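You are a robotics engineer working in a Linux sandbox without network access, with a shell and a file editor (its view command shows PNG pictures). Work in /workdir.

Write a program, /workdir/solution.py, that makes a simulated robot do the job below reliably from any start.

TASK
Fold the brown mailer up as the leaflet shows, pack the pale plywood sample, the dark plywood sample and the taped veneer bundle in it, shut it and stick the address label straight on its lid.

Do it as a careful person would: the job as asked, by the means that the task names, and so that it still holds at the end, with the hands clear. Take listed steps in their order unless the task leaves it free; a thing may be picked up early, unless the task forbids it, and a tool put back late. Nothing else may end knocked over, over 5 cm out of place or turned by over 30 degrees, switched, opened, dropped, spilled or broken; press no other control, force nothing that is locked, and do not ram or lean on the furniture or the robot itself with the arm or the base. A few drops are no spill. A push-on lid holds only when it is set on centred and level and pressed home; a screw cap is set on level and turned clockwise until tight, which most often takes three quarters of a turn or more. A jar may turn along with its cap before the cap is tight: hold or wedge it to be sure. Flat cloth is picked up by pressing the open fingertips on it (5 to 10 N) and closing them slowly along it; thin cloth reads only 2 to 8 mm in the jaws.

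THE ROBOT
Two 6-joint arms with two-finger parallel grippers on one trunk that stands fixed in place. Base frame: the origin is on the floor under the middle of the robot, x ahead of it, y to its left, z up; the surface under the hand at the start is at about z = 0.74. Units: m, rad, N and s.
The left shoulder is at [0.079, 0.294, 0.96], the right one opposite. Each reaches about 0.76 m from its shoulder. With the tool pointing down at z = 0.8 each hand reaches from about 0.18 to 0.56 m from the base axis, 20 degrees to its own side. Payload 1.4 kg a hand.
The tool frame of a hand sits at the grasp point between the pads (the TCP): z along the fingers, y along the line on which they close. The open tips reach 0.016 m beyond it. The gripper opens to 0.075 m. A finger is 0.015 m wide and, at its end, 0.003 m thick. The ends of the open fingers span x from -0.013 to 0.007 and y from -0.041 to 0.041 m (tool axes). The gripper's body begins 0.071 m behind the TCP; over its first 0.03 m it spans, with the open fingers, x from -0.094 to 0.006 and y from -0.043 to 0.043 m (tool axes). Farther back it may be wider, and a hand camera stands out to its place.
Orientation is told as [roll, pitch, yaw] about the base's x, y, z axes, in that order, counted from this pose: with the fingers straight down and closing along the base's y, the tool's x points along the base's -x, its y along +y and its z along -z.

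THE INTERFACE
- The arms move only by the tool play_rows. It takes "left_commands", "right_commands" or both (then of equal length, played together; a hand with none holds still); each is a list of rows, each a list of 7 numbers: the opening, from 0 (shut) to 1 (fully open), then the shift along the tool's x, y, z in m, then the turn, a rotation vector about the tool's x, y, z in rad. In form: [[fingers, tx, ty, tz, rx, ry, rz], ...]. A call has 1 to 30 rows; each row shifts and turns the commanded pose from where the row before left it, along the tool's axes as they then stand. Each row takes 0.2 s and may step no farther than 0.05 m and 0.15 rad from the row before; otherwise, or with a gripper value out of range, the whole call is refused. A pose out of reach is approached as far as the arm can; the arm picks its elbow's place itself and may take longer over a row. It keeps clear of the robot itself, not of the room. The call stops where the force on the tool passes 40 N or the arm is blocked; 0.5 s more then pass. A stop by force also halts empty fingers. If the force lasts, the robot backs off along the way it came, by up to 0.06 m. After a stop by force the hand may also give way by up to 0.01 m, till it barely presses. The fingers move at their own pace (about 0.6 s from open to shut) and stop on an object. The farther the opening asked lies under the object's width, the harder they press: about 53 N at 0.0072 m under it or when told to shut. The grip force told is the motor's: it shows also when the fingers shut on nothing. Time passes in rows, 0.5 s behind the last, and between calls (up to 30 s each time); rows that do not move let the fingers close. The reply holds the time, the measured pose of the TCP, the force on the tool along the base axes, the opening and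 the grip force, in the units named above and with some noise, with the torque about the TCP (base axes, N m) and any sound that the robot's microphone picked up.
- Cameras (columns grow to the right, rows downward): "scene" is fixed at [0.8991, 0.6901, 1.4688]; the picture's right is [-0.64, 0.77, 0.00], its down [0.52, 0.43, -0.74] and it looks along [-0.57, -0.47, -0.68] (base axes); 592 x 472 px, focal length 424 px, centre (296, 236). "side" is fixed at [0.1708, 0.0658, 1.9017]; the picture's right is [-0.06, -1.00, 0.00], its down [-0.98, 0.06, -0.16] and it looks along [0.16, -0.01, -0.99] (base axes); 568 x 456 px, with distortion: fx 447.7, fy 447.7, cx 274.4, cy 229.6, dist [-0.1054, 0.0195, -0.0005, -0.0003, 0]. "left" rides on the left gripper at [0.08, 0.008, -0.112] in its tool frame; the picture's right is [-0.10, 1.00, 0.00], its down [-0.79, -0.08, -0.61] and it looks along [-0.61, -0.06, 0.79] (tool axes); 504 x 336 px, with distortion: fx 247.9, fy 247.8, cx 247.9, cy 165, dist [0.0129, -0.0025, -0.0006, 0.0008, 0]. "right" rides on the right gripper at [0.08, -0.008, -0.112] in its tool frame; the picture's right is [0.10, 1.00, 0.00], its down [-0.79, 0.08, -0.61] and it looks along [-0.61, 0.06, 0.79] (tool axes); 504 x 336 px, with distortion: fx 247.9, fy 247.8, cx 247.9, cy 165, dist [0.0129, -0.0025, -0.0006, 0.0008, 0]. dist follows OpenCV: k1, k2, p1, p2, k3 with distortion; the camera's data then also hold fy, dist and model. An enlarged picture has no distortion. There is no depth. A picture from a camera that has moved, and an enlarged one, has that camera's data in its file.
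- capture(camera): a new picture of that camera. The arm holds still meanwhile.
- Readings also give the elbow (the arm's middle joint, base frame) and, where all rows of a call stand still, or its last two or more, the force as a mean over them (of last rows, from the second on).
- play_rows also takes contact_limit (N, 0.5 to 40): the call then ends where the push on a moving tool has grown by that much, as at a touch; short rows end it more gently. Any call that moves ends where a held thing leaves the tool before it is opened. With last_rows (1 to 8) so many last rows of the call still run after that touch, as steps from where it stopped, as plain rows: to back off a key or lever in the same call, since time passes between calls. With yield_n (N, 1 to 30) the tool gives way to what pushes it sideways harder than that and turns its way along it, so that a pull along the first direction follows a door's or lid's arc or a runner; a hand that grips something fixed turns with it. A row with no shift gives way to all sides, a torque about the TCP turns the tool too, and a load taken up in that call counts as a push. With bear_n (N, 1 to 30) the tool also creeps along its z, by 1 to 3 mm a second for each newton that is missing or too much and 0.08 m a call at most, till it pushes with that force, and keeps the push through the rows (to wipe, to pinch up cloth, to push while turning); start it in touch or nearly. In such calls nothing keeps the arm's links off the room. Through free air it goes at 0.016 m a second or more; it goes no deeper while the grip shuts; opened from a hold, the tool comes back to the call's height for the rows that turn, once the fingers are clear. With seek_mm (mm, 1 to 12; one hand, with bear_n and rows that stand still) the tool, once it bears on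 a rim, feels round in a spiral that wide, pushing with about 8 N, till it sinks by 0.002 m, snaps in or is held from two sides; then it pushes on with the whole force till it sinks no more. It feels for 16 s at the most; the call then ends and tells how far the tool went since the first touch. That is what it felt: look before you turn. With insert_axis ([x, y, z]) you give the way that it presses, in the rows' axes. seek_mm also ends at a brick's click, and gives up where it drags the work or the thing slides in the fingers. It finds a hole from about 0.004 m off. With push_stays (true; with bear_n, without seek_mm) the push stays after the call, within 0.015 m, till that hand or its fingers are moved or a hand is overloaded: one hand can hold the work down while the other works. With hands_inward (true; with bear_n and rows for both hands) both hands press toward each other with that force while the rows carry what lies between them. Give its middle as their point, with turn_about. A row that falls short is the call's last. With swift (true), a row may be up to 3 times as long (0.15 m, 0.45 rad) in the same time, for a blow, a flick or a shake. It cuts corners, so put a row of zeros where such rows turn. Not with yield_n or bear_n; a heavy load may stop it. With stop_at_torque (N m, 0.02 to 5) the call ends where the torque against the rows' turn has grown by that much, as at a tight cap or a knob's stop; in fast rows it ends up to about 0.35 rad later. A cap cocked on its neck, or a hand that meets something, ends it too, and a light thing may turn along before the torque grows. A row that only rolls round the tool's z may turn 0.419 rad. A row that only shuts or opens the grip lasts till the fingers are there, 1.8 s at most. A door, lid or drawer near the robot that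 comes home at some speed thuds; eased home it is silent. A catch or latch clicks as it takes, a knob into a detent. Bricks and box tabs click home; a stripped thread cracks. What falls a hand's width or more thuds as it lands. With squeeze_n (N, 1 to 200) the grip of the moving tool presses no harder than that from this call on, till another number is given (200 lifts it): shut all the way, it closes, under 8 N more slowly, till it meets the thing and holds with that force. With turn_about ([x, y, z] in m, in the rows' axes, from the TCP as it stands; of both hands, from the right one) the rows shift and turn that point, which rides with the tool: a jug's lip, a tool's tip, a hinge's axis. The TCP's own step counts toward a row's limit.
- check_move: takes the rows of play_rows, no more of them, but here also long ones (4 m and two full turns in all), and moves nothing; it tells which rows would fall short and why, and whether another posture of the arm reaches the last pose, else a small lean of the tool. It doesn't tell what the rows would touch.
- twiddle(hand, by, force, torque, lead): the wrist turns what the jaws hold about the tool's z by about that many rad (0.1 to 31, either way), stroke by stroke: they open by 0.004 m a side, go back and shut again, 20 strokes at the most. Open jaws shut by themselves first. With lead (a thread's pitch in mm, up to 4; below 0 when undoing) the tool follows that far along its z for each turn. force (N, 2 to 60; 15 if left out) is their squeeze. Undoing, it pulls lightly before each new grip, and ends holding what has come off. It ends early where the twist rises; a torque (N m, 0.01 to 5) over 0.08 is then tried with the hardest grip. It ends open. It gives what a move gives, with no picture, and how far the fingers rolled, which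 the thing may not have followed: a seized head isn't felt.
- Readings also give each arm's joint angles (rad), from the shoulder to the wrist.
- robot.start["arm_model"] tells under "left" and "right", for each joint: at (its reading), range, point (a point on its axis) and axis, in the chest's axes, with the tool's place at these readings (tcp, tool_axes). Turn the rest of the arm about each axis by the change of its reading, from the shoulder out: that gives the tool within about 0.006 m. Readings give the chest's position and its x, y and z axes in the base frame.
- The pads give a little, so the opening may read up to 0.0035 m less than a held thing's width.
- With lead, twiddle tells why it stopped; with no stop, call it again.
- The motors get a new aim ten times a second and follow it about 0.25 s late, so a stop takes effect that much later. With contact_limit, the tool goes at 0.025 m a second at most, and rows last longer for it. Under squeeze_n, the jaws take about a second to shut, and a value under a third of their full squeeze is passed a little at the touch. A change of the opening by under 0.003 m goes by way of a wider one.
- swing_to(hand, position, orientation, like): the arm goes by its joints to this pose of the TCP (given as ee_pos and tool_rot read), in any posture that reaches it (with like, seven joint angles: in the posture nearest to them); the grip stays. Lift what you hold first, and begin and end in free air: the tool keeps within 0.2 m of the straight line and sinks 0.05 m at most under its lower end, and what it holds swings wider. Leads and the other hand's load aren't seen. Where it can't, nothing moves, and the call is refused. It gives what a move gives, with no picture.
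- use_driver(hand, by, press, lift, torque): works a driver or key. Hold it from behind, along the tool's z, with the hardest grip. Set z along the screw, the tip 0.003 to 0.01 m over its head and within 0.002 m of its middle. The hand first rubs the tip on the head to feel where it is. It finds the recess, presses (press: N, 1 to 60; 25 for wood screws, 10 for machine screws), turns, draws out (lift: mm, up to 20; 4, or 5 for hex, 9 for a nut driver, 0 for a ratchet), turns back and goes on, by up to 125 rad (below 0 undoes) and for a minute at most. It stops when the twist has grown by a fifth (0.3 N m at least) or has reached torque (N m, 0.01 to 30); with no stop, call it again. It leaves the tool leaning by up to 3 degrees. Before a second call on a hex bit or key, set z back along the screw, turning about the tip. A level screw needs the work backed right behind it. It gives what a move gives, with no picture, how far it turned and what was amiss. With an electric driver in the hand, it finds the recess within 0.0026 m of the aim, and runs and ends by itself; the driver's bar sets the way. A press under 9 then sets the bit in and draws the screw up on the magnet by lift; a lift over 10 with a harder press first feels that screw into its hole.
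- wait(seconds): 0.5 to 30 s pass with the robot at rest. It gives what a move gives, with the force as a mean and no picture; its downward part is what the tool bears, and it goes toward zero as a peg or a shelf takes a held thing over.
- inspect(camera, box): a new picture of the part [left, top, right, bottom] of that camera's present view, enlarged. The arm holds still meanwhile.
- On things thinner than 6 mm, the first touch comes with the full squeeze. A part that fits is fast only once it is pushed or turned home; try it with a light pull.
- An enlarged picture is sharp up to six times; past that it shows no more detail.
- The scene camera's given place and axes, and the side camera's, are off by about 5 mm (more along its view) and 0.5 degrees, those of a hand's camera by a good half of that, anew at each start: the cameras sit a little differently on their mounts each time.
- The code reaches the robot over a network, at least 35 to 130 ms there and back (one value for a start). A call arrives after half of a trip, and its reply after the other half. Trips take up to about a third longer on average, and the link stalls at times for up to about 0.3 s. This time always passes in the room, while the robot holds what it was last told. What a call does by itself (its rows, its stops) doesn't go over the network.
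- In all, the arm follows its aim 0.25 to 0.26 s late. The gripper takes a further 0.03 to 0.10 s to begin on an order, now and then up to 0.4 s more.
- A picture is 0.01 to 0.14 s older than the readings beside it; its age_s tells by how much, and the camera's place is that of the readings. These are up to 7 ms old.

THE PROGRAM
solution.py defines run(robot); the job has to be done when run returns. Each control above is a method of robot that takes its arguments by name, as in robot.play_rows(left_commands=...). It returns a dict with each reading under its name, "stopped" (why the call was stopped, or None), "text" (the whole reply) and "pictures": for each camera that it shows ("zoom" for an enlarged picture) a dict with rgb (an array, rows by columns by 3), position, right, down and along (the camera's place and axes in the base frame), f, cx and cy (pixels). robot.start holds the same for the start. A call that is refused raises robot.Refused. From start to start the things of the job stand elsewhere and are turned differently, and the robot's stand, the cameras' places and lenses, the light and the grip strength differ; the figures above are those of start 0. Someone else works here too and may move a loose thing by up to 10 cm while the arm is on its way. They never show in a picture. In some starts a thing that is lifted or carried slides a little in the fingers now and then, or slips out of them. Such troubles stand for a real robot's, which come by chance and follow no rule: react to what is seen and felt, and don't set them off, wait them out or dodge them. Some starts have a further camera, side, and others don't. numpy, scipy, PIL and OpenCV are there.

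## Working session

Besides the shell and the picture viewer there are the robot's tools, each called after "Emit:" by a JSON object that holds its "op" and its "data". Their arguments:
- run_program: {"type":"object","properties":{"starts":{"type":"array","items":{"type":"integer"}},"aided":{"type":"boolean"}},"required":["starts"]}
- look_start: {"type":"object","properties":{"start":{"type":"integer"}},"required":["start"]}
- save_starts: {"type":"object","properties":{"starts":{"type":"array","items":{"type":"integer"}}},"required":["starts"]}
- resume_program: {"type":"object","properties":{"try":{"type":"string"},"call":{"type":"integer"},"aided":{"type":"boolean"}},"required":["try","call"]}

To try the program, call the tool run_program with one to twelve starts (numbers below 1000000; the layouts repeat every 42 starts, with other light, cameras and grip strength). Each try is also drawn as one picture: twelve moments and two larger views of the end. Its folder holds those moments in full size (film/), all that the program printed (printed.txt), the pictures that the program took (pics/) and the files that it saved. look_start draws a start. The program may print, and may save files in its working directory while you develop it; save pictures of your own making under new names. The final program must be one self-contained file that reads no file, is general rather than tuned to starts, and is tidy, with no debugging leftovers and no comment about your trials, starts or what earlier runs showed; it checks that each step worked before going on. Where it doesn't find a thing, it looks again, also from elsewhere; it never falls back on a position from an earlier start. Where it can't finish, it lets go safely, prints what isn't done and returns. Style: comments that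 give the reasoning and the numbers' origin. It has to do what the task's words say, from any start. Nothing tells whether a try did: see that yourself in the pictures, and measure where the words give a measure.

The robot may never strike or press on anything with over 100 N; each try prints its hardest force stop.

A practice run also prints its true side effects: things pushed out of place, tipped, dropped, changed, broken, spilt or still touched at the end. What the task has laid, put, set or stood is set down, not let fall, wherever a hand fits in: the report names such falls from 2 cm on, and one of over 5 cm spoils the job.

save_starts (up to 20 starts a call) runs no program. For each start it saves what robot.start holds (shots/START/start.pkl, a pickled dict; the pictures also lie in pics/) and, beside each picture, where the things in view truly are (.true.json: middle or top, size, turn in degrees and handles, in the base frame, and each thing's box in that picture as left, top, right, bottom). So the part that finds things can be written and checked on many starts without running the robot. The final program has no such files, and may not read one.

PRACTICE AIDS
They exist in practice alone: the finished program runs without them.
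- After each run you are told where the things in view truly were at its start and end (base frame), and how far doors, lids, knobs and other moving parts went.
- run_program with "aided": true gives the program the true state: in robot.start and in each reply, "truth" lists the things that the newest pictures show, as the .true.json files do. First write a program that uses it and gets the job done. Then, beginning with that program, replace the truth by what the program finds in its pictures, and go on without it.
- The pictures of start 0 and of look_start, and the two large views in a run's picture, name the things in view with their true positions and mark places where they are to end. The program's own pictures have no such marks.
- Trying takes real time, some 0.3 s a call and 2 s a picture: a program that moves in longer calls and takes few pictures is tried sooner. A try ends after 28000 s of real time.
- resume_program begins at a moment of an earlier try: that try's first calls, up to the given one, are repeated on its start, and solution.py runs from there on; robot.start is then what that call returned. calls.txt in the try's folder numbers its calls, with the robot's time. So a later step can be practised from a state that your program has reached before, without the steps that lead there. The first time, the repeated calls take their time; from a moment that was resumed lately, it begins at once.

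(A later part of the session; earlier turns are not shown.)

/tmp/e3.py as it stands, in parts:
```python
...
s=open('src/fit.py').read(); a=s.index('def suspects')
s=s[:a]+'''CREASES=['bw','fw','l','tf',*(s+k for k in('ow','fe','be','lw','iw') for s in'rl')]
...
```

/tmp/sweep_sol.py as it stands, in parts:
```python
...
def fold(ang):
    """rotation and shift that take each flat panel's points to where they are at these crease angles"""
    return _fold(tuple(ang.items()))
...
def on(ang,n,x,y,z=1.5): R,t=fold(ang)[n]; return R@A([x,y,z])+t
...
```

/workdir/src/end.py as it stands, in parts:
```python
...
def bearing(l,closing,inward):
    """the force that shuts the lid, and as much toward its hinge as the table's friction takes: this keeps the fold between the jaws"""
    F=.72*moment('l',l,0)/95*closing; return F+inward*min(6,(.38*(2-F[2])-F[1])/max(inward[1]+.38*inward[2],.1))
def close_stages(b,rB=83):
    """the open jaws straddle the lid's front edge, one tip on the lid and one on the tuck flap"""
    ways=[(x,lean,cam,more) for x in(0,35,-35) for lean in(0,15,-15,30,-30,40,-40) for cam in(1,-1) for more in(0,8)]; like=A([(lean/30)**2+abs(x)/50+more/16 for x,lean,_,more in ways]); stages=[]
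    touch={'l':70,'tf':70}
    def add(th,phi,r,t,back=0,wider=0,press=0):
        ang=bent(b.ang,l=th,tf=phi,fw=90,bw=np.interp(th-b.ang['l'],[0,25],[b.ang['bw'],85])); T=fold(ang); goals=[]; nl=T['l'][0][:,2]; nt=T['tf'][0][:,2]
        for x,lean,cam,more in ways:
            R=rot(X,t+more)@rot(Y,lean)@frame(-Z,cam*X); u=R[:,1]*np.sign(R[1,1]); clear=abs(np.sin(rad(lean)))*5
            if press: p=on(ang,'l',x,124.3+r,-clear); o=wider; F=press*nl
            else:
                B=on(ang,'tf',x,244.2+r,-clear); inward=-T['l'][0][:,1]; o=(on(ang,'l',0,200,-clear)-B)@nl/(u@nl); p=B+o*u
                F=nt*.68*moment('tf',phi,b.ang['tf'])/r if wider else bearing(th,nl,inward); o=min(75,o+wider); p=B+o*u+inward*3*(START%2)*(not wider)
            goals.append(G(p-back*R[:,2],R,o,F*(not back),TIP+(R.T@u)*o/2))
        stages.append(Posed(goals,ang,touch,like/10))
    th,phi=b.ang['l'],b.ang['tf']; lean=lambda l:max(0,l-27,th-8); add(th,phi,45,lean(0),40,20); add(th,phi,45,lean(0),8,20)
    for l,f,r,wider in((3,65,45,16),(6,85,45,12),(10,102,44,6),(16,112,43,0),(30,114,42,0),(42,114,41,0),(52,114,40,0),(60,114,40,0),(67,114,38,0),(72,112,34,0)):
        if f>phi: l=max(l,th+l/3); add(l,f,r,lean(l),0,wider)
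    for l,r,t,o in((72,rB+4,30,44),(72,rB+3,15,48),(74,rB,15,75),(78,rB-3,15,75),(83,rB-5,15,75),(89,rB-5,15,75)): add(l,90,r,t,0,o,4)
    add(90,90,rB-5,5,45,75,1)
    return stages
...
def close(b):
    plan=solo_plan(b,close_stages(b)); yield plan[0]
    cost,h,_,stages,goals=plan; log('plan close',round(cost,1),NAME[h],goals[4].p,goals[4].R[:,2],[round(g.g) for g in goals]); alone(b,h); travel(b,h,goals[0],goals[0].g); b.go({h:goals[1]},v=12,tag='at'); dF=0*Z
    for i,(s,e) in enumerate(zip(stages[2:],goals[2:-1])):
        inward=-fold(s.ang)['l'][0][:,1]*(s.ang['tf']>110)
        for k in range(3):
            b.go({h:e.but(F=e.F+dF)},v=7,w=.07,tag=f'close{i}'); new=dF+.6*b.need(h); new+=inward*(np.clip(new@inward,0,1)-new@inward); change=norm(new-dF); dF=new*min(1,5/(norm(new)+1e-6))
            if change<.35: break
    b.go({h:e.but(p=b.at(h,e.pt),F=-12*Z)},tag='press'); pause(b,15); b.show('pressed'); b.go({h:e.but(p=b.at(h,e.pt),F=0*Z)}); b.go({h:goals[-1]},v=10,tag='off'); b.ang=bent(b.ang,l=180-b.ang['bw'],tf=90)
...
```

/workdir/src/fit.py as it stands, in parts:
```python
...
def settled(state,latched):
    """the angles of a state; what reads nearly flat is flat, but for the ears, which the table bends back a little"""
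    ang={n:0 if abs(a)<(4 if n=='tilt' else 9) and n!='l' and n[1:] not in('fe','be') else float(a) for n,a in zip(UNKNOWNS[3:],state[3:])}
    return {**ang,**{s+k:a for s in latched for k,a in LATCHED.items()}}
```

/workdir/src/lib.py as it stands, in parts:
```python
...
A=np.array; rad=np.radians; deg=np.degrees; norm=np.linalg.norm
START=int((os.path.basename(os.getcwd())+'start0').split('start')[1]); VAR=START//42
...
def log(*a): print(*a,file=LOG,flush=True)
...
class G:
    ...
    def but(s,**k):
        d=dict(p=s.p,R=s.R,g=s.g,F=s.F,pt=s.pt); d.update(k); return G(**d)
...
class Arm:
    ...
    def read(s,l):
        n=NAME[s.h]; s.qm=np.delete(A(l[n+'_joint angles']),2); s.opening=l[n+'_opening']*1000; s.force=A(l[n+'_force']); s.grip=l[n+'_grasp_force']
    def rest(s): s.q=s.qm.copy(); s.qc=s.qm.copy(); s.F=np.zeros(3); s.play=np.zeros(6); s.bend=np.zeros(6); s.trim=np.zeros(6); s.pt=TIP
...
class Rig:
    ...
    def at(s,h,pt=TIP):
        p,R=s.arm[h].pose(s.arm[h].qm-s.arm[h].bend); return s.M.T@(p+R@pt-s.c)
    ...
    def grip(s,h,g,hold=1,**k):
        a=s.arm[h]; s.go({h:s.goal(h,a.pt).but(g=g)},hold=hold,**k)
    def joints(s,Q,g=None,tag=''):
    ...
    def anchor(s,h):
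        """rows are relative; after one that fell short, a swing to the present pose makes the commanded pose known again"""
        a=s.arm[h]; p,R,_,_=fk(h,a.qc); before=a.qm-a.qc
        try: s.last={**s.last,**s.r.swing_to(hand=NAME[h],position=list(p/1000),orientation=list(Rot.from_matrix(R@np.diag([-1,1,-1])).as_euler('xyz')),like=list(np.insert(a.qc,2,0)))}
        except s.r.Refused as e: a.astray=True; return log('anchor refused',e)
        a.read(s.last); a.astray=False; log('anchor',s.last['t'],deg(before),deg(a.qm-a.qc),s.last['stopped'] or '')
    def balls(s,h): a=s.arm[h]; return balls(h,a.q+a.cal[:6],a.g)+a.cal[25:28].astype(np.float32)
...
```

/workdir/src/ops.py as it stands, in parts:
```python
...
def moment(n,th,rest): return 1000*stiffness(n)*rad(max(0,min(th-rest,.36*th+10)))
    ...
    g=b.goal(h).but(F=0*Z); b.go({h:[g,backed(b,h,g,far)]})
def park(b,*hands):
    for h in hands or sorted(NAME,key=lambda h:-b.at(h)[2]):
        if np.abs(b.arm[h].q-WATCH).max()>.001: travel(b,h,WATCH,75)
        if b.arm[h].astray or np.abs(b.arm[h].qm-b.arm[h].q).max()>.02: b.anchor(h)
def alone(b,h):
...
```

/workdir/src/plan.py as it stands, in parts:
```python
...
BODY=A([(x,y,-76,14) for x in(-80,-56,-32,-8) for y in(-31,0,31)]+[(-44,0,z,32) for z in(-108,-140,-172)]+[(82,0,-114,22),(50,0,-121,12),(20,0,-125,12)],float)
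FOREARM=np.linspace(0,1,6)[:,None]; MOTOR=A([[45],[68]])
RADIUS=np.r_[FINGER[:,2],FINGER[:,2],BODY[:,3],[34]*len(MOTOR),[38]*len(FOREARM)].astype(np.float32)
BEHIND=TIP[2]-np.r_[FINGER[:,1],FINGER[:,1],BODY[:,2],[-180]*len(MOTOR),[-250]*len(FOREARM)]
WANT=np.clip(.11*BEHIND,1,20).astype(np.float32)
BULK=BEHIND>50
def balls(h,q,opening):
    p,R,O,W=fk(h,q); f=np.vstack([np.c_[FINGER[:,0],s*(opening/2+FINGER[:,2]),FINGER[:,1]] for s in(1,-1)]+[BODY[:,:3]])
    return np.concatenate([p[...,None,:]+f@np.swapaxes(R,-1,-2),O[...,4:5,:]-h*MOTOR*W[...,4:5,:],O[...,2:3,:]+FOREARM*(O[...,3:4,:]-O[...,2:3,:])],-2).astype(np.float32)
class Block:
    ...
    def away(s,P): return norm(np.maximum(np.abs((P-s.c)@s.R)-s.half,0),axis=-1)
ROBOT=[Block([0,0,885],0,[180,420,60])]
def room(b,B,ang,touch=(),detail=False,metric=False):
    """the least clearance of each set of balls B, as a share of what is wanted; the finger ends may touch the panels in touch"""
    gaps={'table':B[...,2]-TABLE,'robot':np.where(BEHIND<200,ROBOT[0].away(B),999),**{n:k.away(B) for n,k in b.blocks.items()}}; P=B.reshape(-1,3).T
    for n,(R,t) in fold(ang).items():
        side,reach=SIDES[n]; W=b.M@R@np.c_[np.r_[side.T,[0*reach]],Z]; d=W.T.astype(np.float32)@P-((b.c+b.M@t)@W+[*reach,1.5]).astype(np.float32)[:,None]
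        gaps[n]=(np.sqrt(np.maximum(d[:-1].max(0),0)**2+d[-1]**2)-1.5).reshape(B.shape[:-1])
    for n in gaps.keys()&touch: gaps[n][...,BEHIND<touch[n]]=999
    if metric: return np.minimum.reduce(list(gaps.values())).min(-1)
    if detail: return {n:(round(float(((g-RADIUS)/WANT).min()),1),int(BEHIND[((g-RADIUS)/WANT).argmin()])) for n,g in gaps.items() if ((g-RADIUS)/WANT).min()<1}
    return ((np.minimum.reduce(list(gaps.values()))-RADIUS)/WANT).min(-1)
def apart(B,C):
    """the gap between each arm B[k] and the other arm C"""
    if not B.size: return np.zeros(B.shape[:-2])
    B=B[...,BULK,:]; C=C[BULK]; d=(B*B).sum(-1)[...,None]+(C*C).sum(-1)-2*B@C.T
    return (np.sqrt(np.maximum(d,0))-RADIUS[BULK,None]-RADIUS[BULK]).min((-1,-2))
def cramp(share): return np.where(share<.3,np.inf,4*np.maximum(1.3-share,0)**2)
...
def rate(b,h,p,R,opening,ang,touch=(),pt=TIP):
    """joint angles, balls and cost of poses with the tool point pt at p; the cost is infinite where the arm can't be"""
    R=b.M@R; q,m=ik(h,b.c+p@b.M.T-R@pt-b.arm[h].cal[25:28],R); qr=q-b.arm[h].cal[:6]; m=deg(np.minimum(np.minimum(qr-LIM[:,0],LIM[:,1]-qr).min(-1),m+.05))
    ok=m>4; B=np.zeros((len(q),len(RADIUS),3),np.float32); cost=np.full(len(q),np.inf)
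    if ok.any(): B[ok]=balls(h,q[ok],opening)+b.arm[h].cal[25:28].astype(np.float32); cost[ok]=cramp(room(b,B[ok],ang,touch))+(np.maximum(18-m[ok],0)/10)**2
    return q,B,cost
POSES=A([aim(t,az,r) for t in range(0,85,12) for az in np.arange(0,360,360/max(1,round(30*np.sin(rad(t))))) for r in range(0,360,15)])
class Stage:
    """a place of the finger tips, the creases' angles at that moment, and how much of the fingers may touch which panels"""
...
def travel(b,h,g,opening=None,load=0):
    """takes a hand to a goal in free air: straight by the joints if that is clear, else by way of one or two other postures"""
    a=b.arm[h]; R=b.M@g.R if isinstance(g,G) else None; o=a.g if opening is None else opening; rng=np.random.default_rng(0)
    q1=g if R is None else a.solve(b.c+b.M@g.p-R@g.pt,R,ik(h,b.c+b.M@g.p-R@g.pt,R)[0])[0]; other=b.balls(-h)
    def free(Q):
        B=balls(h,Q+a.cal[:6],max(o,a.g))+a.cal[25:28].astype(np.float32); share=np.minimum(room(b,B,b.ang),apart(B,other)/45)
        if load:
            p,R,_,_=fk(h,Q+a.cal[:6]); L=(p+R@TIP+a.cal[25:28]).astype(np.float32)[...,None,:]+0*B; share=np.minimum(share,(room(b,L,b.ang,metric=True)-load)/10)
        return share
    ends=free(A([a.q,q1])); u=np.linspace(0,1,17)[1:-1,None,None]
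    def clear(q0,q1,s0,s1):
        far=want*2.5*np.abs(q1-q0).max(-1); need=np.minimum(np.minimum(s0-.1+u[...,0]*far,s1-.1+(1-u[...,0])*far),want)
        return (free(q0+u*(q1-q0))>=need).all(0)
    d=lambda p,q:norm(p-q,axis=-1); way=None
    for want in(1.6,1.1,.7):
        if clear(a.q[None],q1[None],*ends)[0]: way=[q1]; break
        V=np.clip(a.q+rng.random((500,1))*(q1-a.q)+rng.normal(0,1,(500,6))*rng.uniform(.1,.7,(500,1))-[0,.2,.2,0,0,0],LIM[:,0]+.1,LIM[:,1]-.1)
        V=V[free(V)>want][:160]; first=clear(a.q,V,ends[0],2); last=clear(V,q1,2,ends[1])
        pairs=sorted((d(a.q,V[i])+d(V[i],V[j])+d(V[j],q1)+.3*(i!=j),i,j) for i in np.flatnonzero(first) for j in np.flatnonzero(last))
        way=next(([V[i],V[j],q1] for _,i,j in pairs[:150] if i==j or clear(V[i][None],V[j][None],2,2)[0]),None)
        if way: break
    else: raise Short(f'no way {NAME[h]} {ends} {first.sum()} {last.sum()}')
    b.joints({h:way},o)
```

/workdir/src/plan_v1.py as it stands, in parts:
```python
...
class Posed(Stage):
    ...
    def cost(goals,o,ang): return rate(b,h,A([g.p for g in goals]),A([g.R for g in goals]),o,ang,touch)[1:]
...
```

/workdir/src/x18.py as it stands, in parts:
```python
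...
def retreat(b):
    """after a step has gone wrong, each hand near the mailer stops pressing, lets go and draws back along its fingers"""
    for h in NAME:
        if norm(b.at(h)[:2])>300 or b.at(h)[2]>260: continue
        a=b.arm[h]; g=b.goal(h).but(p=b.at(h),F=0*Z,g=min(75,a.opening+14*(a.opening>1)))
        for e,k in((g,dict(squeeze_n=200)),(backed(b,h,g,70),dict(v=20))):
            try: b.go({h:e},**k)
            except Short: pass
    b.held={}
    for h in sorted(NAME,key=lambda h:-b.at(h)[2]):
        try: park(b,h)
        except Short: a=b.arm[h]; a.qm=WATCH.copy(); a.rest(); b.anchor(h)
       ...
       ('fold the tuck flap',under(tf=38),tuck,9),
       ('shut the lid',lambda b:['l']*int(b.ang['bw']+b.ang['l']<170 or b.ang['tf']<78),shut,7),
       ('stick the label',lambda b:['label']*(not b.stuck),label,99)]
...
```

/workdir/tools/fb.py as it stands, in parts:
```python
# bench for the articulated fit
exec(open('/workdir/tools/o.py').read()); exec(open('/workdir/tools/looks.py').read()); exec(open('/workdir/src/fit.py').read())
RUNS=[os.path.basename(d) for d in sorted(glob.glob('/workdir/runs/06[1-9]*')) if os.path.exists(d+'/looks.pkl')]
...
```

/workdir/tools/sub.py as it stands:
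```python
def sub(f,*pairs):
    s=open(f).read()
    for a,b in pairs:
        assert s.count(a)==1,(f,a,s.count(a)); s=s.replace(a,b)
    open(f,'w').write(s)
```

```bash
cd /workdir && cat tools/mock.py tools/o.py tools/r.py tools/sub.py
```

```text
# smoke test of solution.py on an ideal robot: mock.py START
import os,sys,pickle,json,glob
s0=int(sys.argv[1]); os.makedirs(f'/tmp/m_start{s0}',exist_ok=True); os.chdir(f'/tmp/m_start{s0}'); exec(open(os.environ.get('SOL','/workdir/solution.py')).read())
class Mock:
    Refused=Exception
    def __init__(s):
        s.start=pickle.load(open(f'/workdir/shots/{s0%42}/start.pkl','rb')); s.t=0; s.n=0
        s.start['truth']=[t for f in glob.glob(f'/workdir/shots/{s0%42}/pics/*.true.json') for t in json.load(open(f))['things']]
        if 0:
            for h in NAME: s.start[NAME[h]+'_joint angles']=np.insert(CMD[h]['qc'],2,0)
            s.start['truth']=[]; ANG.update(CMD['ang'])
        s.pose={h:fk(h,np.delete(A(s.start[NAME[h]+'_joint angles']),2))[:2] for h in NAME}; s.l=dict(s.start,text='',stopped=None,truth=[]); s.l['text']='t: 0'
    def play_rows(s,**k):
        for h in NAME:
            p,R=s.pose[h]
            for r in k.get(NAME[h]+'_commands',[]): p=p+R@A(r[1:4])*1000; R=R@expm(r[4:]); s.l[NAME[h]+'_opening']=r[0]*.075
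            s.pose[h]=p,R; s.l[NAME[h]+'_joint angles']=np.insert(ik(h,p,R)[0],2,0)
        s.t+=.5+.2*max(len(k.get(n+'_commands',[])) for n in NAME.values()); s.l['t']=round(s.t,1); return dict(s.l)
    def capture(s,camera): return dict(s.l,pictures=s.start['pictures'])
    def inspect(s,**k): return dict(s.l)
    def wait(s,seconds): return dict(s.l)
    def swing_to(s,**k): return dict(s.l)
Rig.need=lambda s,h:A([0,0,1e-6]); Rig.at=lambda s,h,pt=TIP:s.goal(h,pt).p
ANG={k:0 for k in(*PANELS,'tilt')}; ANG.update({a.split('=')[0]:float(a.split('=')[1]) for a in sys.argv[2:]}); _tr=Rig.truth
_b=Rig.box
def _box(s):
    if not hasattr(s,'boxed'): _b(s); s.boxed=1
Rig.box=_box
def after(name,f):
    old=globals()[name]
    def new(b,*a,**k):
        g=old(b,*a,**k); yield next(g); next(g,None); b.latched.add(a[0]); b.ang=bent(b.ang,**f(*a))
    globals()[name]=new
after('roll',lambda n:dict({n+k:a for k,a in LATCHED.items()},fw=87,bw=84))
_tk=take_ear
def take_ear(b,h,*a):
    try: _tk(b,h,*a)
    except Short as e:
        if str(e)!='ear slips': raise
fit_sheet=lambda *a:(A([2,1,0,-4,1,3,0.]),1); Rig.axes=lambda s,h:s.goal(h).R
def look(b): b.truth(); log('ANG',b.last['t'],A([*b.c[:2],b.yaw]).round())
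def survey(b):
    b.box(); b.joints({h:WATCH for h in NAME},75); T={n.split()[0]:A([t['centre'][0]*1000,t['centre'][1]*1000,t['yaw']]) for n,t in b.th.items() if 'sample' in n or 'bundle' in n or n=='address label'}
    for n,k in zip(SAMPLES,('pale','dark','taped')): note(b,n,T[k])
    note_label(b,T['address']); views=[View(p) for c,p in m.start['pictures'].items() if c in b.fixed]; st=m.start
    for v in views: mask_arms(v,{h:(np.delete(A(st[NAME[h]+'_joint angles']),2),75,0) for h in NAME})
    known=footprint(b,25)|np.any([k.away(GRID*[1,1,0]+k.c*Z)<(55 if n=='feeder' else 30) for n,k in b.blocks.items()],0)|((GRID[...,0]<590)&(GRID[...,0]>200)&(np.abs(GRID[...,1]-40)<600)); b.blocks['clutter']=Clutter(views,known)
_rt=retreat
def retreat(b):
    if not os.path.exists('state.pkl'): pickle.dump({k:v for k,v in b.__dict__.items() if k not in('r','last','cams')},open('state.pkl','wb'))
    if os.environ.get('STOP','1')=='1': raise KeyboardInterrupt
    _rt(b)
if os.path.exists('state.pkl'): os.remove('state.pkl')
seek=lambda *a:0; snap=lambda *a:None; find_label=lambda v:(0,0); fit_label=lambda v,p:(B.things['label'],1)
_rk=rake
def rake(b,n): _rk(b,n); note(b,n,b.things[n]-[50,0,0])
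_rd=Arm.read
def _r(s,l): _rd(s,l); s.opening=47 if abs(s.opening-40)<.1 else s.opening
Arm.read=_r; _i=Rig.__init__
def _init(s,r): global B; B=s; _i(s,r)
Rig.__init__=_init
m=Mock(); t0=time.time()
try: run(m)
except KeyboardInterrupt: log('FAIL',[l for l in open('log.txt') if l.startswith('STEP')][-1:])
print('start',s0,'time',round(m.t),'cpu',round(time.time()-t0)); print(''.join(l[:170].rstrip()+'\n' for l in open('log.txt') if l.startswith(tuple(os.environ.get('SHOW','FAIL,RETRY,END,plan,transfer,label').split(',')))))
# offline planner bench
import os,sys,time
os.chdir('/tmp'); CMD=None
for _n in('lib','geo','vis','plan','see','fit','ops','end'): exec(open(f'/workdir/src/{_n}.py').read())
os.chdir('/workdir')
class Off(Rig):
    def __init__(s,pose,**ang):
        s.ang=dict({k:0 for k in(*PANELS,'tilt')},**ang); s.set(*pose); s.blocks={}; s.things={}; s.packed={}; s.shun={}; s.arm={h:type('a',(),{'cal':USUAL*0}) for h in NAME}
def taz(R):
    z=R[:,2]; t=deg(np.arccos(-z[2])); az=deg(np.arctan2(z[1],z[0])); r=logm(aim(t,az).T@R)[2]; return f'({t:.0f},{az:.0f},{deg(r):.0f})'
def tell(b,plan,full=1):
    if not plan or len(plan)==1: print('none'); return
    cost,h,g,stages,way=plan[:5]; print(round(cost,1),NAME[h],'hold',g and (g.p,taz(g.R),g.g))
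    if full:
        C=rate(b,-h,g.p[None],g.R[None],g.g,b.ang,{'base':20})[1][0] if g else None
        for s,e in zip(stages,way):
            q,B,c=rate(b,h,e.p[None],e.R[None],e.g,s.ang,s.touch,e.pt)
            print('  ',e.p.round(),taz(e.R),deg(q[0]).round(),round(c[0],1),room(b,B[0],s.ang,s.touch,1),g and round(float(apart(B,C)[0])),g and room(b,C,s.ang,{'base':20},1),f'off{s.off(e.R[None])[0]:.0f}' if hasattr(s,'off') else '')
def log(*a): VERB and print(*a)
VERB=0
def solo(b,pushes):
    best=(np.inf,'.')
    for p in pushes:
        for h in NAME:
            o=choices(b,h,p.stages)
            if o: best=min(best,(chain(o)[0],NAME[h][0]))
    return best
def amap(f,ang,xs=(480,400,320),ys=(100,0,-100),yaws=(-180,-150,-120,-105,-90)):
    print('    '+' '.join(f'{a:<13}' for a in yaws))
    for x in xs:
        o=''
        for a in yaws:
            for y in ys:
                b=Off((x,y,a),**ang); c,h=solo(b,f(b)); o+=f'{h}{min(c,99):<3.0f}' if c<np.inf else '.   '
            o+='| '
        print(x,o)
def counts(b,h,stages):
    o=[]
    for s in stages: p,l=s.place(POSES); o.append(int((rate(b,h,p,POSES,s.opening,s.ang,s.touch)[2]+l<np.inf).sum()))
    return o
def why(b,h,stages,k):
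    for s in stages:
        e=s.goals[k]; R=b.M@e.R; q,m=ik(h,b.c+b.M@e.p-R@e.pt,R); B=balls(h,q,e.g); print('  ',e.p.round(),taz(e.R),e.g,deg(q).round(),round(deg(m)),room(b,B,s.ang,s.touch,1))
def hold_near(s): return lambda P:norm((P-[-10*s,0,0])[:,:2]*[1,2],axis=1)/40+np.where(s*P[:,0]>15,np.inf,0)
def blame(b,h,stages,ks=None,label=lambda k:k):
    for k in ks or range(len(stages[0].goals)):
        o=[]
        for i,s in enumerate(stages):
            e=s.goals[k]; R=b.M@e.R; q,m=ik(h,b.c+b.M@e.p-R@e.pt,R); B=balls(h,q,e.g); bad={n:v for n,v in room(b,B,s.ang,s.touch,1).items() if v[0]<.3}
            lim=np.minimum(q-LIM[:,0],LIM[:,1]-q)
            if deg(m)<4: o.append(f'{i}:q{lim.argmin()+1}({deg(m):.0f})')
            elif bad: o.append(f'{i}:'+','.join(f'{n}{v[1]}({v[0]})' for n,v in bad.items()))
        print(label(k),' '.join(o[:5]) or 'OK')
BOX=dict(fw=90,bw=90,rfe=90,lfe=90,rbe=90,lbe=90,row=90,low=90,rwt=90,lwt=90,riw=90,liw=90)
def state(n):
    b=Off((400,0,-90)); b.__dict__.update(pickle.load(open(f'/tmp/m_start{n}/state.pkl','rb'))); return b
def plot(bs,name='view/s.png'):
    out=[]
    for b in bs:
        im=np.zeros(GRID.shape[:2]+(3,),np.uint8); c=b.blocks['clutter']; im[c.table>0]=(60,110,60); im[c.gap==0]=(0,0,200); im[footprint(b)]=(70,130,190)
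        for n,k in b.blocks.items():
            if n!='clutter': im[k.away(GRID*[1,1,0]+k.c*Z)==0]=(255,255,255) if n=='label' else(40,40,40) if n=='feeder' else(150,220,240)
        out.append(im[::-1,::-1])
    out+=[0*out[0]]*(-len(out)%4); cv2.imwrite(name,np.vstack([np.hstack(out[i:i+4]) for i in range(0,len(out),4)]))
# offline state of a real run: fits(run) lists its looks; at(run,i) rebuilds the rig at look i; views(l) rebuilds its pictures
exec(open('/workdir/tools/o.py').read()); import glob
def load(f):
    f=open(f,'rb'); o=[]
    try:
        while 1: o.append(pickle.load(f))
    except EOFError: return o
def rdir(run): return '/workdir/runs/'+run.replace('/','_start')
def fits(run): return load(rdir(run)+'/fits.pkl')
def views(l):
    out=[]
    for d in l['views']:
        v=View({**d['pic'],'rgb':cv2.imdecode(d['pic']['rgb'],-1)}); v.R,v.p,v.spread=d['R'],d['p'],d['spread']; v.open=cv2.imdecode(d['open'],-1); prepare(v,[]); out.append(v)
    return out
def st(l,real=False): a=l['real'] if real else l['ang']; return A([*l['pose'],*[a[k] for k in UNKNOWNS[3:]]],float)
def at(run,i=-1):
    l=fits(run)[i]; b=Off(l['pose']); b.ang=dict(l['ang']); b.packed=l['packed']; b.things=l['things']; r=[e for e in load(rdir(run)+'/rec.pkl') if e[2]['t']<=l['t']][-1]
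    for h in NAME: a=Arm(h,r[2]); a.__dict__.update(r[1][h]); b.arm[h]=a
    for n in SAMPLES:
        if n not in b.packed: note(b,n,b.things[n])
    pose=b.things['label']; c=A([*pose[:2],LABEL_Z]); b.blocks['label']=Block(c,pose[2],[45,57,10]); b.blocks['feeder']=Block([*(c+38*rot(Z,pose[2])@Y)[:2],777],pose[2],[72,71,44])
    if 'clutter' in l: c=b.blocks['clutter']=Clutter.__new__(Clutter); c.gap=l['clutter'].astype(np.float32); c.table=l['table']
    return b
def draw(views,state,name='view/s.png',w=500):
    O=Outline(state); ims=[]
    for v in views:
        im=np.clip(v.rgb,0,255).astype(np.uint8)[...,::-1].copy(); im[v.open==0]//=2; k,step,n,ww,backed=O.seen(v); P=O.P[k]
        for u,bk in zip(v.pixel(P+step),backed): cv2.circle(im,tuple(np.round(u*8).astype(int)),6,(255,0,0) if bk else(0,0,255),-1,cv2.LINE_AA,3)
        s=min(w/im.shape[1],.8*w/im.shape[0]); im=cv2.resize(im,None,fx=s,fy=s,interpolation=cv2.INTER_AREA); ims.append(cv2.copyMakeBorder(im,0,int(.8*w)-im.shape[0],0,w-im.shape[1],0))
    row=np.hstack(ims)
    if name: cv2.imwrite(name,row)
    return row
def posed(b,**k): c=copy.copy(b); c.ang=bent(b.ang,**k); return c
def sub(f,*pairs):
    s=open(f).read()
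    for a,b in pairs:
        assert s.count(a)==1,(f,a,s.count(a)); s=s.replace(a,b)
    open(f,'w').write(s)
```

```bash
cd /workdir && for s in 254 275 272; do grep -A42 "plan close" runs/069_start$s/log.txt | cut -c1-150 | head -42 | grep -E "plan close|close[0-9]|press|ANG" | awk '!seen[$1]++ || /close(8|9|10|11)/'; done
```

```text
plan close 4.5 right [  0.   71.6 176.1] [-0.6  0.  -0.8] [55, 55, 60, 61, 55, 47, 49, 48, 47, 47, 45, 41, 44, 48, 75, 75, 75, 75, 75]
close0 1118.0 R[3 95 202] d[3 -4 -6] F[-2 4 3] o60 l=10 tf=61
close1 1120.2 R[1 83 189] d[1 -3 -4] F[-2 2 4] o60 l=15 tf=79
close2 1121.8 R[3 78 179] d[3 6 3] F[1 0 5] o54 tf=98
close3 1124.6 R[2 48 154] d[2 -6 -9] F[1 1 5] o45 box[-9 -6 1]0/0 l=21 tf=115
close4 1129.1 R[6 37 142] d[6 3 -4] F[2 -2 4] o51 box[-9 -4 1]0/0 l=31
close5 1131.1 R[6 22 134] d[6 5 -4] F[0 -1 6] o49 l=43
close6 1133.8 R[3 -6 124] d[0 0 0] F[1 0 1] o47 box[-9 -2 1]0/0 l=48
close7 1136.2 R[2 0 118] d[3 5 -3] F[1 -1 4] o47 l=61
close8 1137.7 R[2 -9 107] d[2 3 -4] F[0 -1 0] o45 box[-10 0 1]0/0 l=71 tf=109
close9 1138.7 R[3 -16 103] d[3 3 -3] F[-1 -1 2] o40 l=75 tf=106
close10 1140.1 R[-2 -22 94] d[-2 -9 -8] F[2 1 1] o44 l=81 tf=93
close10 1140.9 R[-1 -19 95] d[-1 -8 -8] F[1 1 1] o44 
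close10 1141.7 R[-1 -19 94] d[-1 -7 -8] F[-1 0 1] o44 
close11 1143.1 R[5 -18 96] d[5 -7 -7] F[2 -1 1] o48 
close11 1143.9 R[4 -14 96] d[4 -4 -6] F[0 -1 0] o48 box[-10 1 1]0/0 
close11 1144.7 R[2 -13 96] d[2 -3 -6] F[3 -1 0] o48 
close12 1145.8 R[4 -4 93] d[2 2 -5] F[0 1 1] o75 
close13 1148.1 R[-2 -7 95] d[-1 2 2] F[0 1 0] o75 
close14 1149.1 R[-3 -4 91] d[-3 5 7] F[0 -1 2] o75 
close15 1151.7 R[-6 -2 90] d[-8 6 13] F[1 0 4] o75 
press 1154.5 R[6 -14 66] d[7 -4 -10] F[1 -1 8] o75 box[-5 -4 1]1/0 l=98 tf=80
pressed 1170.1 L[-254 -114 297] d[0 0 0] F[0 1 0] o75 R[6 -14 66] d[7 -4 -10] F[1 -1 8] o75 
plan close 3.4 right [  0.   69.7 175.6] [-0.6  0.  -0.8] [56, 56, 60, 61, 55, 47, 49, 48, 47, 47, 45, 41, 44, 48, 75, 75, 75, 75, 75]
close0 1123.5 R[2 92 202] d[2 -4 -5] F[2 0 0] o60 l=8 tf=65
close1 1125.2 R[2 79 185] d[2 -5 -7] F[-2 1 2] o61 l=14 tf=84
close2 1128.5 R[3 79 177] d[3 10 1] F[-1 2 4] o55 l=10 tf=105
close3 1131.4 R[1 53 161] d[1 -2 1] F[-3 2 4] o47 l=16 tf=113
close4 1133.7 R[2 34 143] d[2 -1 -1] F[-3 2 6] o48 box[3 -7 1]0/0 l=32
close5 1134.9 R[3 19 132] d[3 1 -4] F[-2 0 5] o49 box[3 -6 1]0/0 l=45
close6 1136.6 R[4 14 124] d[4 7 -3] F[-2 1 2] o55 box[4 -4 1]-1/0 
close7 1137.7 R[4 4 117] d[4 6 -3] F[-1 0 3] o55 box[4 -5 1]-1/0 l=54
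close8 1138.7 R[4 -2 108] d[4 8 -2] F[-1 1 3] o55 l=61
close9 1139.7 R[5 -11 101] d[5 6 -4] F[-1 2 3] o55 box[6 -8 1]-1/0 bw=86 l=64
close10 1141.1 R[-2 -4 116] d[-1 9 14] F[3 -1 5] o55 box[1 -9 1]-1/0 l=52
close10 1141.9 R[-2 -4 116] d[-2 8 14] F[2 0 7] o55 
close10 1142.7 R[-2 -4 116] d[-2 8 14] F[2 0 7] o55 box[0 -10 1]-1/0 
close11 1144.3 R[-6 9 129] d[-6 19 27] F[3 1 12] o55 box[-4 -11 1]-1/0 l=41
close11 1145.2 R[-5 9 129] d[-5 19 27] F[4 1 11] o55 
close11 1146.0 R[-6 8 128] d[-6 19 26] F[5 2 10] o55 
close12 1147.5 R[-12 -2 116] d[-12 6 17] F[2 2 11] o75 box[-13 -21 1]-2/0 l=52 tf=91
close13 1149.9 R[-12 -4 114] d[-12 5 22] F[4 -1 15] o75 
close14 1152.6 R[-12 0 111] d[-11 9 26] F[6 -2 16] o75 box[-13 -21 4]-2/3 l=58 tilt=3
close15 1155.3 R[-14 5 108] d[-14 13 31] F[5 -2 16] o75 box[-14 -19 11]-3/9 l=66 tilt=9
press 1158.1 R[-14 7 117] d[1 3 9] F[-1 -1 11] o75 box[-14 -18 2]-2/1 l=53 tilt=0
pressed 1173.7 L[-258 -135 299] d[-3 0 1] F[0 -1 0] o75 R[-14 7 117] d[1 3 9] F[-1 -1 11] o75 box[-14 -18 2]-2/0 
ANG 1183.6 q0.86 [402.  34. -96.] fw=88 bw=84 l=27 tf=91  err[ 7.7  0.7 -0.3] tf+27
plan close 2.8 left [  0.   68.4 174.8] [ 0.5  0.  -0.9] [55, 55, 59, 60, 54, 46, 47, 46, 45, 45, 44, 40, 44, 48, 75, 75, 75, 75, 75]
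close0 1437.6 L[-3 91 203] d[-3 -3 -4] F[1 4 2] o60 l=10 tf=61
close1 1438.8 L[-3 79 188] d[-3 -3 -4] F[2 4 4] o60 l=14 tf=81
close2 1440.0 L[-3 75 176] d[-3 6 1] F[0 1 5] o54 tf=104
close3 1443.5 L[-1 45 155] d[-1 -8 -7] F[0 3 4] o44 l=24 tf=112
close4 1447.5 L[-1 38 147] d[-1 5 1] F[1 2 7] o47 l=28
close5 1451.3 L[0 -3 132] d[0 0 0] F[-1 0 2] o47 box[-1 4 1]0/0 l=43
close6 1454.5 L[-1 6 127] d[-1 2 -2] F[1 1 1] o43 l=55
close7 1456.0 L[-1 -4 119] d[-1 1 -1] F[1 1 2] o43 l=62 tf=112
close8 1457.5 L[-1 -13 106] d[-1 -1 -5] F[0 0 2] o44 box[-2 5 1]0/0 l=72 tf=105
close8 1458.3 L[-1 -13 106] d[-1 -1 -5] F[1 -1 2] o44 
close8 1459.0 L[-2 -13 106] d[-2 -1 -4] F[0 0 2] o44 
close9 1460.0 L[-1 -19 104] d[-1 1 -2] F[-2 -1 3] o40 box[-1 6 1]0/0 l=75
close10 1461.4 L[2 -15 100] d[1 -2 -1] F[0 0 1] o44 box[-1 7 1]0/0 l=77 tf=94
close11 1463.3 L[2 -12 100] d[2 -1 -2] F[1 0 2] o49 box[-1 6 1]0/0 
close11 1464.1 L[2 -12 100] d[2 -1 -2] F[1 -1 3] o49 
close11 1464.9 L[2 -12 100] d[2 -1 -2] F[0 0 2] o49 
close12 1465.9 L[-1 -7 96] d[0 1 -1] F[1 3 1] o75 box[-2 4 1]0/0 
close13 1466.7 L[-1 -9 92] d[-1 0 0] F[-1 0 3] o75 l=80
close14 1467.7 L[-2 -10 83] d[-2 -1 -1] F[0 0 3] o75 l=87 tf=89
close15 1468.6 L[-1 -12 74] d[-1 -1 -2] F[1 0 4] o75 l=94 tf=85
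press 1469.9 L[-7 -15 67] d[-5 -4 -7] F[-1 -1 11] o75 box[-6 1 1]0/0 l=98 tf=80
pressed 1485.5 L[-7 -15 67] d[-5 -4 -7] F[-1 -1 11] o75 R[457 -206 298] d[0 0 0] F[0 0 0] o74 
ANG 1493.7 q0.92 [424. 135. -75.] fw=88 bw=83 l=95 tf=98  err[-1.9 -2.  -0.5] tf+18
```

```bash
cd /workdir && cp src/x18.py src/x19.py && cp src/ops.py src/ops_v10.py && cp src/end.py src/end_v5.py && cp src/plan.py src/plan_v2.py && python3 - <<'E'
exec(open('tools/sub.py').read())
sub('src/lib.py',
("except s.r.Refused as e: a.astray=True; return log('anchor refused',e)","except s.r.Refused as e: a.read(s.last); a.rest(); a.astray=True; return log('anchor refused',e)"))
sub('src/plan.py',
("FOREARM=np.linspace(0,1,6)[:,None]; MOTOR=A([[45],[68]])","FOREARM=np.linspace(0,1,6)[:,None]; MOTOR=A([[45],[68]]); UPPER=A([[.5],[.75]])"),
("[38]*len(FOREARM)].astype","[38]*(len(FOREARM)+len(UPPER))].astype"),
("[-250]*len(FOREARM)]","[-250]*(len(FOREARM)+len(UPPER))]"),
("O[...,2:3,:]+FOREARM*(O[...,3:4,:]-O[...,2:3,:])],-2)","O[...,2:3,:]+FOREARM*(O[...,3:4,:]-O[...,2:3,:]),O[...,1:2,:]+UPPER*(O[...,2:3,:]-O[...,1:2,:])],-2)"),
("ROBOT=[Block([0,0,885],0,[180,420,60])]","""CHEST=Block([0,0,885],0,[180,420,60])
def off_chest(h,q,opening):
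    \"\"\"the hand's clearance from the chest, as a share of what is wanted. The robot guards that by its own readings, so q is as read\"\"\"
    return ((CHEST.away(balls(h,q,opening))-RADIUS)/WANT)[...,BEHIND<200].min(-1)"""),
("'robot':np.where(BEHIND<200,ROBOT[0].away(B),999),",""),
("def apart(B,C):","def apart(B,C,part=BULK):"),
("B=B[...,BULK,:]; C=C[BULK];","B=B[...,part,:]; C=C[part];"),
("RADIUS[BULK,None]-RADIUS[BULK]).min((-1,-2))","RADIUS[part,None]-RADIUS[part]).min((-1,-2))"),
("cost[ok]=cramp(room(b,B[ok],ang,touch))+(np.maximum(18-m[ok],0)/10)**2\n","cost[ok]=cramp(room(b,B[ok],ang,touch))+(np.maximum(18-m[ok],0)/10)**2\n    near=(cost<np.inf)&(B[:,BEHIND<200,0].min(-1,initial=999)<250)\n    if near.any(): cost[near]+=cramp(off_chest(h,qr[near],opening))\n"),
("share=np.minimum(room(b,B,b.ang),apart(B,other)/45)","share=np.minimum.reduce([room(b,B,b.ang),off_chest(h,Q,max(o,a.g)),(apart(B,other,BEHIND>15)-10)/45])"),
("    b.joints({h:way},o)\n","    b.joints({h:way},o)\n    if a.astray or np.abs(a.qm-a.q).max()>.025: b.anchor(h)\n"),
)
sub('src/ops.py',
("""def park(b,*hands):
    for h in hands or sorted(NAME,key=lambda h:-b.at(h)[2]):
        if np.abs(b.arm[h].q-WATCH).max()>.001: travel(b,h,WATCH,75)
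""","""def in_turn(b):
    \"\"\"the order in which the hands leave: the upper one first, but an arm that reaches across before the one whose place it takes\"\"\"
    return sorted(NAME,key=lambda h:(apart(balls(h,WATCH,75),b.balls(-h),BEHIND>15)<80,-b.at(h)[2]))
def park(b,*hands):
    for h in hands or in_turn(b):
        if np.abs(b.arm[h].q-WATCH).max()>.001: travel(b,h,WATCH,75)
"""))
sub('src/fit.py',
("    return {**ang,**{s+k:a","    if ang['l']>85: ang['tf']=80\n    return {**ang,**{s+k:a"))
sub('src/end.py',
("""B=on(ang,'tf',x,244.2+r,-clear); inward=-T['l'][0][:,1]; o=(on(ang,'l',0,200,-clear)-B)@nl/(u@nl); p=B+o*u
                F=nt*.68*moment('tf',phi,b.ang['tf'])/r if wider else bearing(th,nl,inward); o=min(75,o+wider); p=B+o*u+inward*3*(START%2)*(not wider)
""","""B=on(ang,'tf',x,244.2+r,-clear); e=T['tf'][0][:,1]; o=(on(ang,'l',0,200,-clear)-B)@nl/(u@nl)
                if wider: F=nt*.68*moment('tf',phi,rest)/r; o=min(75,o+wider)
                else: F=bearing(th,nl,-T['l'][0][:,1]); B=B+e*(o-WEDGE)*(u@nl)/(e@nl); o=WEDGE
                p=B+o*u
"""),
("def close_stages(b,rB=83):","WEDGE=47\ndef close_stages(b,rB=83):"),
("    touch={'l':70,'tf':70}\n","    touch={'l':70,'tf':70}; rest=min(b.ang['tf'],55)\n"),
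("th,phi=b.ang['l'],b.ang['tf']; lean","th,phi=b.ang['l'],rest; lean"),
("(67,114,38,0),(72,112,34,0))","(67,114,40,0),(72,112,40,0))"),
("((72,rB+4,30,44),(72,rB+3,15,48),","((72,rB+4,30,WEDGE),(72,rB+3,15,52),"),
("return F+inward*min(6,","return F+inward*min(5,"),
("        inward=-fold(s.ang)['l'][0][:,1]*(s.ang['tf']>110)\n","        inward=-fold(s.ang)['l'][0][:,1]*(s.ang['tf']>110); a=b.arm[h]\n        if a.g==WEDGE and a.opening>WEDGE+3 and not inward.any(): b.grip(h,a.opening+4); e=e.but(g=max(e.g,a.g))\n"),
)
sub('src/x19.py',
("b.ang['bw']+b.ang['l']<170 or b.ang['tf']<78","b.ang['bw']+b.ang['l']<170"),
("    for h in sorted(NAME,key=lambda h:-b.at(h)[2]):\n        try: park(b,h)","    for h in in_turn(b):\n        try: park(b,h)"),
)
E
grep -n "ROBOT" src/{lib,geo,vis,plan,see,fit,ops,end,x19}.py tools/*.py | cut -c1-100; grep -A28 "STEP stick" runs/069_start254/log.txt | cut -c1-200;  grep -A22 "STEP stick" runs/069_start271/log.txt | cut -c1-220
```

```text
STEP stick the label 1179.1
cost label 0
LABEL [ 539.  -225.   -81.1] 1.7651026 0.9318181817970042
plan label 4.7 [-0.4  0.7 -0.6] [-0.2  0.7 -0.7] [ 0.2 -0.1 -1. ]
at 1189.9 R[285 144 76] d[-1 1 0] F[0 -2 1] o28 box[-9 -6 1]0/0 
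held 1192.9 L[-144 -177 284] d[1 0 0] F[-1 0 0] o75 R[282 150 85] d[-4 7 9] F[0 0 2] o1 
peel 1196.3 R[278 156 153] d[0 2 0] F[0 0 -2] o1 
hover 1200.0 R[19 -1 154] d[-1 1 0] F[2 0 0] o1 
SHEET [-1.   6.3 -2.7 -2.   0.3  0.8  8.9] 0.66
plan lay 5.3 1 [ 20.9 -30.4  70.1]
arc 1209.6 R[18 -31 78] d[-4 -3 7] F[-1 0 1] o1 box[-10 -5 1]0/0 
hold 1218.3 L[18 31 68] d[-2 1 0] F[0 -2 10] o40 
off 1223.5 R[19 -73 80] d[-2 -2 7] F[-1 0 -1] o10 box[-9 -6 1]0/0 
off 1231.4 R[17 -78 117] d[-4 -3 7] F[-1 0 0] o40 
plan smooth 0.23217227835325518 left [ 0.  0. -1.]
dab 1243.2 L[20 8 67] d[0 0 0] F[-1 0 14] o44 
dab 1246.2 L[19 -13 66] d[-2 -3 -1] F[-1 1 12] o44 
dab 1249.2 L[18 -32 65] d[-2 -2 -2] F[-1 -2 12] o44 
dab 1253.0 L[21 25 67] d[-1 -1 0] F[-1 -1 12] o44 
dab 1256.2 L[18 45 67] d[-2 -1 0] F[0 -3 13] o44 
   fit l 4 [-3.]
   fit tf 4 [7.4]
   fit fw 3 [-1.5]
   fit fw 3 [-1.5]
   fit fw 3 [-1.5]
ANG 1265.3 q0.92 [ 424.   76. -101.] fw=88 bw=83 l=99 tf=115  err[  3.9 -10.8  -0.2] tf+34
END None [1, 1, 1, 1, 1, 1, 1, 1, 1, 1, 1, 1, 1, 1, 1, 1, 1, 1, 1] 67
STEP stick the label 1380.0
cost label 0
LABEL [ 522.6 -312.2 -116.1] 1.8263649 0.8913043478067109
plan label 4.8 [-0.4  0.8 -0.5] [-0.5  0.6 -0.6] [-0.  -0.2 -1. ]
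at 1390.7 R[488 198 75] d[0 1 0] F[-1 -1 1] o28 box[3 -6 1]0/0 
held 1393.5 L[2 -158 276] d[0 -1 1] F[0 0 -1] o75 R[487 203 83] d[-1 6 8] F[0 -2 2] 
peel 1397.0 R[491 211 154] d[0 1 1] F[0 0 -1] 
   !! right hand out of reach, approached as far as the arm can: row 16 (row 16: the arm would meet the other arm; short by 0.009 m and 0.0 rad)
 1400.8 R[26 8 155] d[5 8 -1] F[5 0 -1] 
anchor 1401.6 [0. 0. 0. 0. 0. 0.] [ 0.   0.1  0.  -0.3 -0.1 -0.1] 
RETRY short
   !! right hand out of reach, approached as far as the arm can: row 1 (row 1: the arm would meet the other arm; short by 0.003 m and 0.0 rad)
 1403.2 R[34 0 155] d[-26 34 -40] F[-5 0 -1] 
anchor 1403.9 [0. 0. 0. 0. 0. 0.] [-0.1  0.1 -0.1  0.3 -0.1  0. ] 
   fit bw 3 [-1.5]
   fit bw 4 [-1.5]
   fit fw 2 [-1.5]
   fit bw 3 [-1.5]
   fit bw 4 [-1.5]
   fit fw 3 [-1.5]
ANG 1408.1 q0.90 [ 431.  225. -105.] fw=88 bw=84 l=94 tf=87  err[ 6.7  1.6 -0.1] l-4 tf+7
STEP stick the label 1408.1
cost label 0
LABEL [ 488.8 -355.4  -52.4] 1.0561808 0.13953488371768524
RETRY the label is not on its feeder
   fit bw 4 [-1.5]
   fit bw 3 [-1.5]
   fit bw 3 [-1.5]
   fit bw 2 [-1.5]
ANG 1414.9 q0.90 [ 431.  225. -105.] fw=88 bw=84 l=94 tf=87  err[ 6.7  1.8 -0. ] l-4 tf+7
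STEP stick the label 1414.9
cost label 0
LABEL [ 525.3 -356.4  -91.7] 1.347222 0.7708333333172743
plan label 5.5 [-0.7  0.6 -0.4] [-0.5  0.6 -0.6] [-0.  -0.2 -1. ]
at 1425.7 R[551 205 72] d[5 -6 -3] F[8 -12 7] o29 
held 1432.1 L[3 -157 278] d[1 0 3] F[0 0 0] o75 R[551 205 73] d[5 -6 -3] F[8 -12 7] o26 
peel 1435.3 R[543 219 142] d[1 1 1] F[0 0 -2] 
   !! right hand out of reach, approached as far as the arm can: row 19 (row 19: the arm would meet the other arm; short by 0.016 m and 0.017 rad)
 1439.9 R[22 12 155] d[2 13 -1] F[6 0 -1] 
anchor 1440.7 [0. 0. 0. 0. 0. 0.] [ 0.  -0.1 -0.1  0.   0.   0. ] 
RETRY short
   !! right hand out of reach, approached as far as the arm can: row 2 (row 2: the arm would meet the other arm; short by 0.016 m and 0.0 rad)
 1442.4 R[31 2 159] d[-26 32 -39] F[-3 0 0] 
anchor 1443.3 [0. 0. 0. 0. 0. 0.] [-0.1  0.1 -0.4  0.5  0.   0. ] 
   fit bw 7 [-1.5]
   fit bw 4 [-1.5]
   fit bw 3 [-1.5]
   fit bw 5 [-1.5]
ANG 1447.4 q0.89 [ 431.  225. -105.] fw=88 bw=84 l=94 tf=87  err[ 6.7  1.9 -0. ] l-4 tf+7
FAIL stick the label [1, 1, 1, 1, 1, 1, 1, 1, 1, 1, 3, 1, 1, 2, 1, 1, 1, 1, 3] 134
```

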